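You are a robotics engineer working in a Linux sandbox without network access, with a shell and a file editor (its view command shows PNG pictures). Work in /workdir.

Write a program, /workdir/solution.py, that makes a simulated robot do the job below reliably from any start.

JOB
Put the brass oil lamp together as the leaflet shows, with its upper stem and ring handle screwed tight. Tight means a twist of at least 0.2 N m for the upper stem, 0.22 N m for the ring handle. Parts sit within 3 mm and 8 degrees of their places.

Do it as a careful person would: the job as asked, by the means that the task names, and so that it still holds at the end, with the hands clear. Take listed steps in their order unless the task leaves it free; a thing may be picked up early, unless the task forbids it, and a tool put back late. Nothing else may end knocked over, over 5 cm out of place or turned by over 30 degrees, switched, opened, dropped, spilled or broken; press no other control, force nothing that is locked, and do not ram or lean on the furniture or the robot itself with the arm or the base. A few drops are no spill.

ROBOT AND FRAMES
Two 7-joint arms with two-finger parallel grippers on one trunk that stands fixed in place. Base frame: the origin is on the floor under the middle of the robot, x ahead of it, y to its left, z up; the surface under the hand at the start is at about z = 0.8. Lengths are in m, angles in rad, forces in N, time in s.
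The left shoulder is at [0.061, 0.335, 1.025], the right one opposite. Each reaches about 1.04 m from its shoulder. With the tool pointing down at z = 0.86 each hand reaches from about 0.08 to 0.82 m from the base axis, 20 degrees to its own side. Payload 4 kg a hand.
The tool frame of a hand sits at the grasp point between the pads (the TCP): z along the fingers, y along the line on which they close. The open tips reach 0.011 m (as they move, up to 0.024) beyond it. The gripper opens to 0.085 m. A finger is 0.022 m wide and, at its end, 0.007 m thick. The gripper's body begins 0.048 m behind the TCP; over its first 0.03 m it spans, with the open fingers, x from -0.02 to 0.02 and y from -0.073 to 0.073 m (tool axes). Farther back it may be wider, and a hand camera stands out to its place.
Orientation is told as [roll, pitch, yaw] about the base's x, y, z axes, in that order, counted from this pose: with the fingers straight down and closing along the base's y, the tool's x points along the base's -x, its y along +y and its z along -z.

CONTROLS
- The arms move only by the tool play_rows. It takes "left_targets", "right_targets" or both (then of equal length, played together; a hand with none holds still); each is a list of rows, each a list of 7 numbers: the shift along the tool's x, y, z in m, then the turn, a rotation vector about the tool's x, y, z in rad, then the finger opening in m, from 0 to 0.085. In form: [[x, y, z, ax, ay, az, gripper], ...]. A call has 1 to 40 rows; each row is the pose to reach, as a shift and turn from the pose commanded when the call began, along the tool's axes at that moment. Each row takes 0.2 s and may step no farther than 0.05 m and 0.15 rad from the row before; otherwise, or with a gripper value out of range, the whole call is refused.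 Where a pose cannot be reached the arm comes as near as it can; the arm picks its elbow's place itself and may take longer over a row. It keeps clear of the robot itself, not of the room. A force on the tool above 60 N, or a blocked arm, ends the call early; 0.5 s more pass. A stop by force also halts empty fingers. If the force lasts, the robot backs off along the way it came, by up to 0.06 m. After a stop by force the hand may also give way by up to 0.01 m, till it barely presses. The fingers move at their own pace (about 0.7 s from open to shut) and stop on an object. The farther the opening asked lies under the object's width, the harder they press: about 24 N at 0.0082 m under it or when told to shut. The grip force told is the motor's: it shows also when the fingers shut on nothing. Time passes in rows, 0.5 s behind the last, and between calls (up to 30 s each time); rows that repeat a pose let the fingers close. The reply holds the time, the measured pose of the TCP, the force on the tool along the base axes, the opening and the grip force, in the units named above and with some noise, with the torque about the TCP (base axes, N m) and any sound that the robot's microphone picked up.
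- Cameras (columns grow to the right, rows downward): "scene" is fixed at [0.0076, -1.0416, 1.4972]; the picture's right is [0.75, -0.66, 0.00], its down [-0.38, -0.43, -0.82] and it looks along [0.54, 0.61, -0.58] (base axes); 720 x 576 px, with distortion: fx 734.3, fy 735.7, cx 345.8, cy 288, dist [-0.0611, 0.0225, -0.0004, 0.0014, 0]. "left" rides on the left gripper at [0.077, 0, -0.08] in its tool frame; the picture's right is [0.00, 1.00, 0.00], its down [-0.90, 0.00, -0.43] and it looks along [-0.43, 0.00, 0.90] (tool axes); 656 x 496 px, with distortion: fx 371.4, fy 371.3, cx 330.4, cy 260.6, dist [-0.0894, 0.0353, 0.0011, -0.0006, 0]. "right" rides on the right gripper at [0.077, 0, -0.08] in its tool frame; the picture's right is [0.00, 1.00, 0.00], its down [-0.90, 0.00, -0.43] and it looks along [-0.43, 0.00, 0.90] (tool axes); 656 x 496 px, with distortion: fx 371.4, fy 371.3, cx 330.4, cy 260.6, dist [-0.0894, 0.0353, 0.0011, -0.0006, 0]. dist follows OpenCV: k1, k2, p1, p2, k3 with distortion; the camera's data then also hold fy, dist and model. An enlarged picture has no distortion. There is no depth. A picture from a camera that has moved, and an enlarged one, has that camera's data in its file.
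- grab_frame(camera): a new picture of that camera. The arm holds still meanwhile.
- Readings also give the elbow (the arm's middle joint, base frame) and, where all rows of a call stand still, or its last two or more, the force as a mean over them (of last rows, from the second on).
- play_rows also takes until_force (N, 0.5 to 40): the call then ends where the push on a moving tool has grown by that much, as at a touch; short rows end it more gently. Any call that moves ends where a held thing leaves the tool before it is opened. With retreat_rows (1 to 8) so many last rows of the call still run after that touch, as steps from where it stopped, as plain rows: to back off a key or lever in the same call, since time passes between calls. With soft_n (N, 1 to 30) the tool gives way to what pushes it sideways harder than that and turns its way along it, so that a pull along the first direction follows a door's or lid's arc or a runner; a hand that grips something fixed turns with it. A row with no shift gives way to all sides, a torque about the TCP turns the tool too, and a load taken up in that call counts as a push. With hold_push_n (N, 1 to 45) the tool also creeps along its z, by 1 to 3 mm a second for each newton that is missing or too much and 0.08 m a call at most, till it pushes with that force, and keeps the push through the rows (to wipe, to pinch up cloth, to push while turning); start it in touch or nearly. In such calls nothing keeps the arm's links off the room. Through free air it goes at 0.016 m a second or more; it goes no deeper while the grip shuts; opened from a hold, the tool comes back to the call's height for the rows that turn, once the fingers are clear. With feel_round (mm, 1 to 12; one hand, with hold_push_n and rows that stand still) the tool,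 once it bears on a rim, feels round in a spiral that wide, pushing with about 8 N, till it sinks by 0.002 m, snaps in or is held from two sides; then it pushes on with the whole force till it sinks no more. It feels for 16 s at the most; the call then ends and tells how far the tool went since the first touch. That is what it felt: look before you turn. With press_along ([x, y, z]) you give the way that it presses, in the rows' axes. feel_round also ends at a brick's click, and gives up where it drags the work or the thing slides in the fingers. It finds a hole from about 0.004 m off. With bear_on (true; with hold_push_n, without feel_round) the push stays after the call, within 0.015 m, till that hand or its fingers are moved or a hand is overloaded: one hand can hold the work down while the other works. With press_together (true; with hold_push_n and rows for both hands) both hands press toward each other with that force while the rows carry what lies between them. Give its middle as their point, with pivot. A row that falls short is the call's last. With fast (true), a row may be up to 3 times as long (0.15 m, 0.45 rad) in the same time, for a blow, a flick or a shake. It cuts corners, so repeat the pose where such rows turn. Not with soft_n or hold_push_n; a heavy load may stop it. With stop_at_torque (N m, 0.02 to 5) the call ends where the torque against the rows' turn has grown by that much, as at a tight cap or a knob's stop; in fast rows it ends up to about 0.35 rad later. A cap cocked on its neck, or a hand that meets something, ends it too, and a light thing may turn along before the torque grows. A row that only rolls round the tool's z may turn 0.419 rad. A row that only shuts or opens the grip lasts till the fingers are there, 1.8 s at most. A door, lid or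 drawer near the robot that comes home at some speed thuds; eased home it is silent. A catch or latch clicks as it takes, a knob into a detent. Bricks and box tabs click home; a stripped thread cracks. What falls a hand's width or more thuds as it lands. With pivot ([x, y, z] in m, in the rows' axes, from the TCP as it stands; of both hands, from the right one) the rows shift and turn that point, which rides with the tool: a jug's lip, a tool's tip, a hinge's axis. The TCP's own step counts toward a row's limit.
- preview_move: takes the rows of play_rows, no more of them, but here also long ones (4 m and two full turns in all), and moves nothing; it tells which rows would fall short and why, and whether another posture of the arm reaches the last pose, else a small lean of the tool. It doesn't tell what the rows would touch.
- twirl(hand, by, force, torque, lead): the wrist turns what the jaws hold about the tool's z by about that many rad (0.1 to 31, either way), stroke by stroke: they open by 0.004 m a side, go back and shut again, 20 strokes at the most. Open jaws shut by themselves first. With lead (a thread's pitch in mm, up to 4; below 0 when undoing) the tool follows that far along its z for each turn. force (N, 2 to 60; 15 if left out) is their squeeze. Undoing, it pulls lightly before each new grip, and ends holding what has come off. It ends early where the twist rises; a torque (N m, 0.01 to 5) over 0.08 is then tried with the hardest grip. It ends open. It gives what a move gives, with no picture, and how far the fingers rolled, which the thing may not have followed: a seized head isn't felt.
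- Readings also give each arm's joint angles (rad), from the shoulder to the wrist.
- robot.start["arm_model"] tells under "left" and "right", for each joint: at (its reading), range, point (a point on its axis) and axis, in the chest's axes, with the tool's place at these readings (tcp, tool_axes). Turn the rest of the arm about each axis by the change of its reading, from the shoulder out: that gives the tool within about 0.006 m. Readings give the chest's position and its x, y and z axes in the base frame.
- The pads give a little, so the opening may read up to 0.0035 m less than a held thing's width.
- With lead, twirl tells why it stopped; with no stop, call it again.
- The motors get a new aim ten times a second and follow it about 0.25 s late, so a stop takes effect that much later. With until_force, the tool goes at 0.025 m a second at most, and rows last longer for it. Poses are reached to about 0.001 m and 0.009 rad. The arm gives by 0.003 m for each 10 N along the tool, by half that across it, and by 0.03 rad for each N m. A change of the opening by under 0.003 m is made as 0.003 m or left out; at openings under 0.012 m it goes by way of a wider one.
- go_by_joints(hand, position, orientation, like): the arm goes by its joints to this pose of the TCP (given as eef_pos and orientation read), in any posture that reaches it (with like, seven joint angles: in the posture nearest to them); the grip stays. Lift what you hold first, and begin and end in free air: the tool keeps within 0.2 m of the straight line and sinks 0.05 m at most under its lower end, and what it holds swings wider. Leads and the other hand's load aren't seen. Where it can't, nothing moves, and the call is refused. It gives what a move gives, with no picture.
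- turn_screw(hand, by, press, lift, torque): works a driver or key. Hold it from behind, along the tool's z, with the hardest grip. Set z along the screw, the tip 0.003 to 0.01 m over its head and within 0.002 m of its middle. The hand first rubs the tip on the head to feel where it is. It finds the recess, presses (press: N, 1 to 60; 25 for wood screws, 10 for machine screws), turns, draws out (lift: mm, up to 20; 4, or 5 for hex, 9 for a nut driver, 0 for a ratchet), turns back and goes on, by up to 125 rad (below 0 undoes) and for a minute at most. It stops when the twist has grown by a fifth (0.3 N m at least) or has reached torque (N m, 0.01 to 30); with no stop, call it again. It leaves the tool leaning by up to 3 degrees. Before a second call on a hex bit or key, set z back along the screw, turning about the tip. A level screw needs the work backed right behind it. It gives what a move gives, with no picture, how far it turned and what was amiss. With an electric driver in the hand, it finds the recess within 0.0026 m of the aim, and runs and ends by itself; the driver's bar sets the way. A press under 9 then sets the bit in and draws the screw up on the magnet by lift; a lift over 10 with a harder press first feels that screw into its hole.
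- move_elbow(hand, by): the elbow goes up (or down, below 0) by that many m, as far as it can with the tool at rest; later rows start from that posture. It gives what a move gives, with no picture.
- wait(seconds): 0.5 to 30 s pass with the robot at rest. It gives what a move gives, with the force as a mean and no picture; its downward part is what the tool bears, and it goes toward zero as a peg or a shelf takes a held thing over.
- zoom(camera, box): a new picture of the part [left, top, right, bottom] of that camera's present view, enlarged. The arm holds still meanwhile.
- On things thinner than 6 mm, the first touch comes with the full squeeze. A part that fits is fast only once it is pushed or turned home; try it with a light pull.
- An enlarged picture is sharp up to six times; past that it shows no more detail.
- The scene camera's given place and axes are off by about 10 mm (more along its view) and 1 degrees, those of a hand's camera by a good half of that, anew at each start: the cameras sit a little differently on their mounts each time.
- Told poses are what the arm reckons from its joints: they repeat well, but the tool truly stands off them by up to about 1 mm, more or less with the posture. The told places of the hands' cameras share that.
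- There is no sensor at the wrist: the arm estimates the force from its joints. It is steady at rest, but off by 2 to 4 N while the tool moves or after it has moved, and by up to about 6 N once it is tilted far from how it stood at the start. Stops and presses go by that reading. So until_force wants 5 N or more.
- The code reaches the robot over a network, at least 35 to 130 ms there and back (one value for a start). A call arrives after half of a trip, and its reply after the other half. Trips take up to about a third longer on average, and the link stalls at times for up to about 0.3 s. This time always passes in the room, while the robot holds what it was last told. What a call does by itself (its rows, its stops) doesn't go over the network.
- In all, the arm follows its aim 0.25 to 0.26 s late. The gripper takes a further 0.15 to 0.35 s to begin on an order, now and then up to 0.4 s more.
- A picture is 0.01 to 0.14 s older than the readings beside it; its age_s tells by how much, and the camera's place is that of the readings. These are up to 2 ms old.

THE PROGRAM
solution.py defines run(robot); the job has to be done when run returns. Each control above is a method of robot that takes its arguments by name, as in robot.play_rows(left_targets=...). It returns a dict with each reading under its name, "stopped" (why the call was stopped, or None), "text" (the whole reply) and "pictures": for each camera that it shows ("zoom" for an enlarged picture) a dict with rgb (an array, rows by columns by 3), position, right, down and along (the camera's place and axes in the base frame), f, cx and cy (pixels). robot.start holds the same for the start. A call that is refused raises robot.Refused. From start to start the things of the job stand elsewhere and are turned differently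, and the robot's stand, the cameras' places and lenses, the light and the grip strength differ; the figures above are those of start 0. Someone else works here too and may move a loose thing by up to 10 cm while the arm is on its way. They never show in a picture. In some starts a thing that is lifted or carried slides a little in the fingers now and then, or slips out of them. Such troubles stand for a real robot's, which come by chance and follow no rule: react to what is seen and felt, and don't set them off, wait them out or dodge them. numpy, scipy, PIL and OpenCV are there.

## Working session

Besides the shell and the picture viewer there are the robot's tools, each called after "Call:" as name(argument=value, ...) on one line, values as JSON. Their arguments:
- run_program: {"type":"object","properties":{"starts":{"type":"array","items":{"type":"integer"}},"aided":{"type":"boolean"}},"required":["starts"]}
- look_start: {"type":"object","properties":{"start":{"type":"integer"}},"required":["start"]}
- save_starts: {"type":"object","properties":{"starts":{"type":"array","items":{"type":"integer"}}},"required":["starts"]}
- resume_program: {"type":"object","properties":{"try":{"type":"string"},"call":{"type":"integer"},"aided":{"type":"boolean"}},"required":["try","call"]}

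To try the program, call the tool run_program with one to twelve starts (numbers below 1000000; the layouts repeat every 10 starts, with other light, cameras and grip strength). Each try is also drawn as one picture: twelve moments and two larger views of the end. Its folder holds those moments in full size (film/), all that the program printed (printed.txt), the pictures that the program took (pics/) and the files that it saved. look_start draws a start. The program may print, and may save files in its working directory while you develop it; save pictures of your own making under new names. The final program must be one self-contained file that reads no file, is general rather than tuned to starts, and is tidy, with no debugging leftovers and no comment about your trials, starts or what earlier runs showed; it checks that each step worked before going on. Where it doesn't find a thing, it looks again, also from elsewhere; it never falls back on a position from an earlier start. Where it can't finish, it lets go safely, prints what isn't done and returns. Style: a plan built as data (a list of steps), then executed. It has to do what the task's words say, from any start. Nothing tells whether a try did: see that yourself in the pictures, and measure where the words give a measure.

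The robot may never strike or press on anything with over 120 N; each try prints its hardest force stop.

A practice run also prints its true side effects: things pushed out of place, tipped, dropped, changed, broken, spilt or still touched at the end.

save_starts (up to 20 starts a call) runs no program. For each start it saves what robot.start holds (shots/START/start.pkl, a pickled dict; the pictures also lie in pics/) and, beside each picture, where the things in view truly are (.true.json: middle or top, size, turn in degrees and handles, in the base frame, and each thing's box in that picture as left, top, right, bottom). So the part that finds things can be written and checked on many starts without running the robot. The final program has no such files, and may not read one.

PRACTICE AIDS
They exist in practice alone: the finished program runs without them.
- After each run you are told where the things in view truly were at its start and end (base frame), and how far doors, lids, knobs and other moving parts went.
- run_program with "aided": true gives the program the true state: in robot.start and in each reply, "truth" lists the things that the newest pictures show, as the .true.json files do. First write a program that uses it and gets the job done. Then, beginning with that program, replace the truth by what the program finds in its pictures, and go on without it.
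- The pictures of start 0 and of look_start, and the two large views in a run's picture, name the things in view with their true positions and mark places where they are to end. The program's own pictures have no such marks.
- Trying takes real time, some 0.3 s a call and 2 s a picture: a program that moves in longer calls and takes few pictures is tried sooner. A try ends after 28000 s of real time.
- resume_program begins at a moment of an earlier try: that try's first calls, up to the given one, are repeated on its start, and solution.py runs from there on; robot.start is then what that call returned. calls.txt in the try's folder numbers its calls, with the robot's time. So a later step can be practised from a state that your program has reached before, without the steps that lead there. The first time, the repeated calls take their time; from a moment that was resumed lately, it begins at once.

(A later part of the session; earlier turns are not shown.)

View /workdir/tmp/o.png

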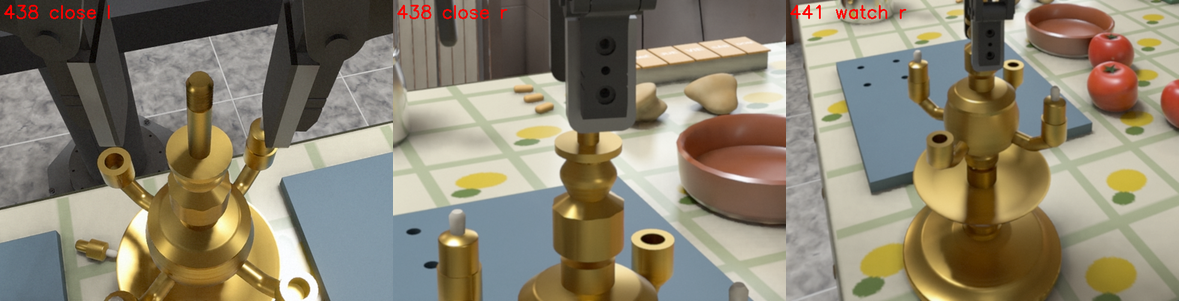

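```bash
cd /workdir; ls; wc -l src/*
```

```text
__pycache__
build.sh
dev.py
lg.py
lg.sh
mont.py
pics
raw.sh
runs
shots
solution.py
src
start0
tmp
truths.py
xb.sh
    93 src/a_math.py
    78 src/b_shapes.py
   184 src/c_parts.py
    62 src/d_view.py
   153 src/e_fit.py
    97 src/f_chain.py
   149 src/g_arm.py
   233 src/h_bench.py
   238 src/i_survey.py
   232 src/j_find.py
   258 src/k_grasp.py
    78 src/l_moves.py
   145 src/m_look.py
   425 src/n_handle.py
    61 src/o_place.py
   264 src/p_steps.py
    65 src/q_run.py
    92 src/x_dev.py
  2907 total
```

```bash
cd /workdir; cat src/n_handle.py
```

```text
# ---------------------------------------------------------------- measuring parts in the hand and on the lamp

SWELL = 0.3 * MM
IN_HAND = (1.5 * MM, 0.6 * MM, 1.5 * MM, 0.015, 0.1, 0.015)
SEATED = (1.5 * MM, 1.5 * MM, 1.5 * MM, 0.04, 0.04, 0.05)
SLIDES = np.array([pose(rot(EY * turn), (x, 0, z)) for x, z, turn in itertools.product((-7 * MM, 0, 7 * MM), (0, 8 * MM), (-0.25, 0, 0.25))])


def standing(thing, shift=2.5 * MM, rise=1 * MM):
    """A guess at a thing that can only have shifted and turned on its spot."""
    return Guess(*thing.body, (shift, shift, rise, 1e-4, 1e-4, 0.1 if thing.kind.turns else 1e-4), swell=SWELL)


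def twists(thing):
    """Poses to which a standing thing may have been turned."""
    turns = np.arange(0.15, np.pi / thing.kind.turns, 0.15) if thing.kind.turns else ()
    return [thing.T @ spin(side * turn) for turn in turns for side in (1, -1)]


def fit_again(guess, starts, views, others, drifts):
    """The guess, or one fitted from another of these starts that the pictures bear out clearly better."""
    best = guess
    for T in starts if guess.support < 0.5 else ():
        other = replace(guess, T=T)
        fit([other], views, others, (5, 3, 1.5, 0.8), drifts)
        best = other if other.support > max(best.support, guess.support + 0.08) and other.shown.sum() > 0.5 * guess.shown.sum() else best
    return best


def departure(before, thing, after):
    """How far a thing's surface has gone from one pose to another, at the most."""
    points = thing.kind.shape.cloud(6 * MM)
    if not thing.kind.turns:
        after = after @ spin(-heading(inv(before) @ after))
    return np.linalg.norm(apply(after, points) - apply(before, points), axis=1).max()


def line_up(bench, thing, held, views):
    """Slides the lamp and the second camera to where two views show its larger parts; a thin rod alone is easily mistaken."""
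    parts = [part for part in bench.things if part not in bench.loose and part.kind in (FOOT, PAN, FONT, LID, STEM, BAR)]
    guesses = [standing(part, 0.6 * MM, 0.7 * MM) for part in parts]
    others = bench.bodies([thing, *parts]) + fingers_in(views[0])
    _, drift, slid = fit([held, *guesses], views, others, (5, 3, 1.5, 0.8), (0.0, 2 * MM), 2 * MM)
    note("line up", slid / MM, drift / MM, [guess.support for guess in guesses])  # dev
    if any(guess.clear for guess in guesses):
        bench.slide_lamp(slid)
        views[1].T = shifted(views[1].T, -drift)


def sight(bench, arm, host, mouth):
    """Measures with both cameras how the held thing sits in the fingers and where its host stands.

    Gives the larger change, or None if the pictures don't show the thing.
    """
    thing, stood = arm.load, host.T
    views = [zoom_on(eye, np.r_[thing.corners, mouth + 0.012 * np.r_[np.eye(3), -np.eye(3)]], 4 * MM) for eye in (arm, arm.other)]
    [keep(v, "sight", kind=thing.kind.name, T=thing.T, tool=arm.T, host=host.kind.name, H=host.T, others=[(t.kind.name, t.T) for t in bench.things if t not in (thing, host)]) for v in views]  # dev
    held, drifts = Guess(*thing.body, IN_HAND, arm.T, SWELL), (0.0, 1.5 * MM)
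    if host.kind is not FONT:
        line_up(bench, thing, held, views)
    lamp, others = standing(host, 1 * MM, 0.7 * MM), bench.bodies([thing, host]) + fingers_in(views[0])
    fit([held, lamp], views, others, (4, 2.5, 1.5, 0.8, 0.5), drifts)
    if min(held.support, lamp.support) < 0.5:
        note("poor sight", held.borne / held.shown, lamp.borne / lamp.shown)  # dev
        held = fit_again(held, arm.T @ SLIDES @ arm.hold, views, [*others, host.body], drifts)
        lamp = fit_again(lamp, twists(host), views, [*others, (held.shape, held.T)], drifts)
        fit([held, lamp], views, others, (2.5, 1.5, 0.8, 0.5), drifts)
    D = inv(arm.T) @ held.T @ inv(thing.T) @ arm.T  # dev
    note("sight", thing.kind.name, held.borne / held.shown, D[:3, 3] / MM, rotvec(D[:3, :3]) / DEG, "lamp", lamp.borne / lamp.shown, (lamp.shown / MM).round(), (lamp.T - host.T)[:3, 3] / MM, heading(lamp.T @ inv(host.T)) / DEG)  # dev
    if lamp.shown.sum() > 30 * MM and lamp.support < 0.3:
        check_seats(bench, {eye.hand: eye for eye in (arm, arm.other)}, [host])
        raise Trouble(f"the {host.kind.name} is not where it was")
    if not held.clear:
        return None
    stands = lamp.T if lamp.clear else host.T
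    change = max(departure(thing.T, thing, held.T), departure(stood, host, stands))
    arm.hold, thing.T = inv(arm.T) @ held.T, held.T
    bench.slide_lamp((stands - host.T)[:3, 3])
    bench.move(host, stands)
    return change


def astray(bench, arms, things, views):
    """Measures the lamp in these views; gives the things that they don't show in their seats, with how much they show of each."""
    hosts, hands = [thing.host for thing in things], [arm.body for arm in arms.values()]
    shown = [thing for thing in dict.fromkeys([*bench.done.values(), *things]) if thing in things or (thing and thing in hosts)]
    bearers = [thing for thing in shown if thing in hosts or thing.kind in (FOOT, FONT, BAR)]

    def fitted():
        guesses = {thing: standing(thing, 0.4 * MM) if thing in bearers else Guess(*thing.body, SEATED, swell=SWELL) for thing in shown}
        slid = fit(list(guesses.values()), views, bench.bodies(shown) + hands, (4, 2.5, 1.5, 0.8), 1.5 * MM, 2.5 * MM)[-1]
        note("slid", slid / MM)  # dev
        bench.slide_lamp(slid * any(guesses[thing].clear for thing in bearers))
        return guesses

    guesses = fitted()
    for thing in bearers:
        guess = fit_again(guesses[thing], twists(thing), views, bench.bodies([thing]) + hands, 1.5 * MM)
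        if guess.clear and departure(thing.T, thing, guess.T) > 3 * MM:
            note("shoved", thing.kind.name, (guess.T - thing.T)[:3, 3] / MM, heading(guess.T @ inv(thing.T)) / DEG)  # dev
            bench.move(thing, guess.T)
            guesses = fitted()
    [keep(v, "check", others=[(t.kind.name, t.T) for t in bench.things], fitted=[(t.kind.name, g.T) for t, g in guesses.items()]) for v in views]  # dev
    doubtful = {}
    for thing, guess in guesses.items():
        off = apply(guess.T, thing.kind.shape.middle) - thing.middle
        note("check", thing.kind.name, guess.borne / guess.shown, (guess.shown / MM).round(), off / MM, rotvec(guess.T[:3, :3] @ thing.T[:3, :3].T) / DEG)  # dev
        if guess.clear and thing in bearers:
            bench.move(thing, guess.T)
        if thing in things and not (guess.clear and (thing in bearers or np.linalg.norm(off[:2]) < 4 * MM) and abs(off[2]) < 2.8 * MM):
            doubtful[thing] = guess.shown.max()
    return doubtful


def check_seats(bench, arms, needed):
    """Checks that these parts sit on the lamp, and so do the loosely held ones in sight; looks closer where in doubt."""
    things = [thing for thing in bench.things if thing in needed or (thing.host and thing.kind in (WICK, BAR, SHADE))]
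    views = [zoom_on(arm, np.concatenate([thing.corners for thing in things]), 15 * MM) for arm in arms.values()]
    sites = {thing: Site(thing.middle, thing.kind.shape.radius + 0.025, [thing.kind])
             for thing, shown in astray(bench, arms, things, views).items() if thing in needed or shown > 45 * MM}
    examine(bench, arms, list(sites.values()))
    for thing, site in sites.items():
        thing.lost = not site.views or bool(astray(bench, arms, [thing], site.views))
    lost = [thing.kind.name for thing in sites if thing.lost]
    if lost:
        raise Trouble(f"not in its seat: {', '.join(lost)}")


# ---------------------------------------------------------------- taking and putting down

def creep(arm, goal, pace, force):
    """Goes straight to a pose by so much a row; tells whether a touch stopped it."""
    return arm.line(goal, pace, until_force=force)


def withdraw(arm):
    """Draws a hand straight out of a tight place: upward with its load, or else open and the way it came."""
    stance, arm.stance = arm.stance, None
    if stance and arm.load:
        arm.line(shifted(arm.T, (stance.above - arm.T)[2, 3] * UP), 0.008)
    elif stance:
        arm.fingers(stance.opening)
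        arm.line(shifted(arm.T, (stance.back - stance.tool)[:3, 3]), 0.012)


def reach_round(bench, arm, thing, stance, eyes, rise):
    """Brings the open fingers round a thing, after a last look at it."""
    if not arm.other.stance:
        make_way(bench, arm.other)
    arm.fingers(stance.opening)
    travel(bench, arm, stance.q_back)
    arm.line(stance.back)
    guess, views = standing(thing, rise=rise), [zoom_on(eye, thing.corners) for eye in eyes]
    [keep(v, "close", kind=thing.kind.name, T=thing.T) for v in views]  # dev
    guess.slack = (*guess.slack[:5], 0.1 if thing.kind.turns or thing.T[2, 2] < 0.99 else 1e-4)
    fit([guess], views, bench.bodies([thing]) + fingers_in(views[0]), (4, 2.5, 1.5, 0.8), (0.0, 1.5 * MM)[:len(views)])
    change, moved = guess.T @ inv(thing.T), departure(thing.T, thing, guess.T)
    note("pick", thing.kind.name, arm.hand, guess.borne / guess.shown, (guess.shown / MM).round(), (apply(change, thing.middle) - thing.middle) / MM, heading(change) / DEG)  # dev
    if guess.clear:
        bench.move(thing, guess.T)
    elif thing.host:
        check_seats(bench, {eye.hand: eye for eye in eyes}, [thing])
    else:
        thing.lost = True
    if not guess.clear or moved > 6 * MM:
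        raise Trouble(f"the {thing.kind.name} is not where it was")
    arm.line(change @ stance.back)
    arm.stance = stance
    if creep(arm, change @ stance.tool, 5 * MM, 12):
        thing.lost = not thing.host
        raise Trouble(f"the fingers met something on the way to the {thing.kind.name}")


def put_straight_down(bench, arm):
    """Lowers what an arm holds till it touches something, and lets go."""
    start = arm.T
    creep(arm, shifted(start, (bench.table - arm.load.corners[:, 2].min()) * UP), 3 * MM, 7)
    arm.load = None
    arm.fingers(arm.gap + 10 * MM)
    arm.line(shifted(arm.T, (start - arm.T)[:3, 3]))


def pick(bench, transfer):
    arm, thing, stance = transfer.arm, transfer.thing, transfer.pick
    bench.tried.append((thing.kind, arm.hand, transfer.hold))
    reach_round(bench, arm, thing, stance, [arm], 0.2 * MM)
    arm.fingers(0)
    note("gripped", arm.gap / MM, transfer.width / MM, arm.read("finger_force"))  # dev
    if abs(arm.gap - transfer.width) > 4.5 * MM:
        thing.lost = True
        raise Trouble(f"the fingers missed the {thing.kind.name}")
    arm.load, arm.hold = thing, inv(stance.tool) @ stance.part
    arm.origin, gap = arm.T @ arm.hold, arm.gap
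    if arm.other.load is thing:
        arm.origin = arm.other.origin
        let_go(arm.other)
    withdraw(arm)
    if abs(arm.gap - gap) > 1.8 * MM:
        thing.lost = True
        put_straight_down(bench, arm)
        raise Trouble(f"the {thing.kind.name} has slid in the fingers")


def let_go(arm):
    arm.load = None
    withdraw(arm)


def glide(bench, arm, goal):
    """Carries a heavy load to a pose slowly, level and low, so that it does not swing; tells whether there was such a way."""
    space = Space(bench, arm)
    for rise in (0.0, 0.03, 0.06, 0.09):
        corners = [arm.T, *shifted(np.array([arm.T, goal]), rise * UP), goal]
        tools = np.concatenate([between(a, b, 6 * MM, 0.04) for a, b in zip(corners, corners[1:])])
        path = arm.chain.follow(arm.q, tools)
        if path is not None and np.isfinite(arm.chain.strain(path)).all() and space.room(path).min() > 6 * MM:
            note("glide", rise)  # dev
            arm.rows(tools)
            return True
    return False


def carry(bench, arm, stance):
    make_way(bench, arm.other)
    if not (arm.load.kind is FOOT and glide(bench, arm, stance.above)):
        travel(bench, arm, stance.q_above)
        arm.line(stance.above)


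def set_down(bench, arm, stance):
    """Carries the held thing to a place on the table, lowers it till it rests there and lets go."""
    carry(bench, arm, stance)
    arm.stance = stance
    creep(arm, shifted(stance.part @ inv(arm.hold), -1 * MM * UP), 2 * MM, 7)
    arm.load.T = stance.part
    let_go(arm)


def stance_with_load(bench, arm, goal):
    """The best way to put down at a goal what an arm holds, as it holds it; or None."""
    return Stances(bench, arm, arm.load, goal, inv(arm.hold)[None], [arm.gap]).best(0)


# ---------------------------------------------------------------- sliding a part into its seat

def poor_sight(tools):
    """A cost for tool poses whose camera looks upward, or along the line on which the other hand's camera looks."""
    along = tools[..., :3, :3] @ unit(-CAMERA[:3, 3])
    return ramp(np.abs(along[..., 1]), 0.65, 0.9) + 0.6 * ramp(along[..., 2], -0.1, 0.3)


def showing_pose(bench, arm, mouth):
    """The nearest free pose beside the present one at which the held thing does not hide mouth from the hand's camera."""
    own = np.r_[apply(arm.hold, arm.load.kind.shape.cloud(3 * MM)), finger_shape(round(arm.gap / MM)).cloud(3 * MM)]
    ways = spin(np.arange(12) * np.pi / 6)[:, :3, 0]
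    space = Space(bench, arm)
    for T in shifted(arm.T, np.concatenate([[np.zeros(3)], *(ways * r for r in np.arange(0.01, 0.09, 0.006))])):
        local = apply(inv(T), mouth) - CAMERA[:3, 3]
        if angle_between(own - CAMERA[:3, 3], local).min() * np.linalg.norm(local) > 11 * MM:
            path = arm.chain.follow(arm.q, between(arm.T, T, 0.015))
            if path is not None and space.room(path).min() > 5 * MM:
                return T
    return arm.T


def feel_for_mouth(arm):
    """Has a part that bears on the rim of its seat feel round for the way in; tells whether it sank."""
    height = arm.T[2, 3]
    arm.play(np.zeros((2, 6)), hold_push_n=5, feel_round=3, press_along=(-arm.T[2, :3]).tolist())
    note("felt", (arm.T[2, 3] - height) / MM)  # dev
    return arm.T[2, 3] < height - 2 * MM


def slide_in(arm, stance, tool, depth, short):
    """Lowers the held part by depth towards the tool pose at which it is seated, stopping short of it; tells whether it went in."""
    arm.line(shifted(tool, (depth + 10 * MM) * UP), 0.01)
    arm.stance = stance
    arm.line(shifted(tool, (depth + 4 * MM) * UP), 2 * MM)
    note("over", (arm.T - tool)[:3, 3] / MM - (0, 0, depth / MM + 4))  # dev
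    touched = creep(arm, shifted(tool, max(depth - 8 * MM, short) * UP), 1 * MM, 6)
    note("entry", touched, (arm.T - tool)[:3, 3] / MM - (0, 0, depth / MM))  # dev
    if touched and arm.load.kind is SHADE:
        keep(arm.other.zoom(arm.load.T[:3, 3], 0.03), "watch")  # dev
        touched = not feel_for_mouth(arm)
        tool = shifted(tool, (arm.T - tool)[:3, 3] * (1, 1, 0))
    if not touched and (arm.T - tool)[2, 3] > short + 1 * MM:
        touched = creep(arm, shifted(tool, short * UP), 3 * MM if depth > 20 * MM else 1 * MM, 10)
        note("slide", touched, (arm.T - tool)[:3, 3] / MM)  # dev
    keep(arm.other.zoom(arm.load.middle, 0.04), "watch")  # dev
    height = (arm.T - tool)[2, 3]
    return height < short + 4 * MM and not (touched and height > depth - 4 * MM)


# ---------------------------------------------------------------- screwing

PITCH, THREAD_TURNS = 1.25 * MM, 4.0


@dataclass
class Brace:
    """How the free hand holds the lamp from the side.

    grips: (place in mm, width in mm, heading from which the hand comes in degrees).
    """
    kind: Kind
    grips: list


@dataclass
class Thread:
    """How a part is screwed. Lengths are in mm, twists in N m.

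    width: what the pads hold; span: what the open fingers turn round; height: the TCP's over the part's underside;
    pace: the roll in each row while the part runs free.
    """
    width: float
    span: float
    height: float
    pace: float
    least_twist: float
    most_twist: float
    brace: Brace


class Winder:
    """A hand that stands over a threaded part with its open fingers round it, and follows it down to its seat."""

    def __init__(self, arm, thing, thread, seat):
        self.arm, self.thing, self.thread = arm, thing, thread
        self.axis, self.lowest = arm.T[:2, 3], seat[2] + thread.height * MM

    @property
    def turns_left(self):
        return THREAD_TURNS - self.thing.wound

    def stroke(self, grip, by, pace, limit):
        """Grips, rolls clockwise (or back, if by is below 0) and opens again; tells whether a twist of limit stopped the roll."""
        arm = self.arm
        if arm.roll_left < min(by + 0.4, np.pi - 0.3):
            arm.roll(-np.pi, 0.4)
            arm.line(pose(arm.T[:3, :3], (*self.axis, self.lowest + PITCH * max(self.turns_left, 0))))
        arm.fingers(grip)
        if abs(arm.gap - self.thread.width * MM) > 4.5 * MM:
            raise Trouble("the fingers have lost the part that they turn")
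        start = arm.T
        stopped = arm.roll(min(by, arm.roll_left - 0.4), pace, stop_at_torque=limit)
        turned = angle_between(start[:3, 0], arm.T[:3, 0])
        self.thing.wound += np.sign(by) * turned / (2 * np.pi)
        if turned > 2.4:
            self.axis = (start + arm.T)[:2, 3] / 2
        moment, gap, force, z = arm.read("moment")[2], arm.gap, arm.read("finger_force"), arm.T[2, 3]  # dev
        arm.fingers(arm.stance.opening)
        note("wring", by, limit, stopped, turned, "twist", moment - arm.read("moment")[2], self.axis / MM, (z - self.lowest) / MM, "wound", self.thing.wound, gap / MM, force)  # dev
        spy(arm)  # dev
        return stopped

    def ease(self):
        """Undoes the part by a quarter turn if it has been wound home before."""
        if self.turns_left < 0.3:
            self.thing.wound = THREAD_TURNS
            self.stroke(0.0, -np.pi / 2, 0.04, 2 * self.thread.most_twist)

    def holds(self, twist):
        """Gives a short turn with the hardest grip; tells whether the part stood up to this twist."""
        return self.stroke(0.0, 0.6, 0.03, twist)

    def tighten(self):
        """Turns a seated part as tight as the pads can without harm; tells whether that is well over what is needed."""
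        enough, most = self.thread.least_twist + 0.05, self.thread.most_twist
        return self.holds(enough) and (self.holds(most) or (self.turns_left < -0.15 and self.holds(enough)))

    def wind_home(self):
        """Turns the part by half turns with a light grip till it seats, then tightens it; tells whether it got tight.

        The arm's estimate of the twist wanders, so a stop counts only near the thread's end or if it comes again and again.
        """
        thread, stalls = self.thread, 0
        for _ in range(24):
            before = self.turns_left
            stopped = self.stroke((thread.width - 3) * MM, np.pi, thread.pace, thread.least_twist + 0.05)
            stalls = stalls + 1 if before - self.turns_left < 0.05 else 0
            if (self.turns_left < (0.2 if stopped else -0.1) or stalls > 2) and self.tighten():
                return True
        return False


def bracing(bench, arm, brace, winding):
    """The best stance in which an arm can brace the lamp clear of a hand that rolls at the pose winding, or None."""
    thing, rows = bench.part(brace.kind), []
    for (place, width, side), tilt in itertools.product(brace.grips, (-45, -60, -75, 70, 80, 90, 100)):
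        tips = tool_pose(np.multiply(place, MM), side * DEG + np.pi * (tilt > 0), tilt * DEG)
        rows.append((tips @ pose(p=(6 * MM - fingertip(width * MM)) * UP), width * MM, abs(abs(tilt) - 90) / 90 + abs(side) / 300))
    holds = Holds(*map(np.array, zip(*rows)), look_alikes(thing.kind)).fitting(thing.kind)
    swept = np.concatenate([apply(winding @ turn, hand_corners(0.055)) for turn in spin(np.arange(72) * 5 * DEG)])
    holds = holds[hand_room(thing.T @ holds.poses, 0.04, swept) > 8 * MM]
    stances = Stances(bench, arm, thing, Goal(thing.T @ holds.turns, 0.0), holds.poses, holds.widths + 3 * MM)
    found = [replace(stance, cost=stance.cost + cost) for n, cost in enumerate(holds.costs) if (stance := stances.best(n))]
    return min(found, key=lambda stance: stance.cost, default=None)


def hold_still(bench, arm, brace):
    """Has a hand hold a part of the lamp so that it neither rattles nor turns along; tells whether there was a way to."""
    stance = bracing(bench, arm, brace, arm.other.T)
    note("steady", stance and (stance.cost, stance.tool[:3, 2], stance.tool[2, 0], stance.opening))  # dev
    if stance:
        reach_round(bench, arm, bench.part(brace.kind), stance, [arm], 0.2 * MM)
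        arm.fingers(0)
        note("braced", arm.gap / MM, arm.read("finger_force"), arm.read("force"))  # dev
    return bool(stance)


def bar_skew(bench):
    """By how much the bar is turned from the nearest two of the font's arms."""
    return wrap(4 * heading(bench.part(BAR).T @ inv(bench.part(FONT).T))) / 4


def line_up_bar(bench, arm):
    """Has the hand that holds the bar turn it in line with the font's arms."""
    bar, start = bench.part(BAR), arm.T
    note("skew", bar_skew(bench) / DEG)  # dev
    turns = spin(np.linspace(0, -bar_skew(bench), 2 + int(abs(bar_skew(bench)) / 0.03))[1:])
    arm.rows(bar.T @ turns @ inv(bar.T) @ start, until_force=8)
    bench.move(bar, bar.T @ spin(heading(arm.T @ inv(start))))
```

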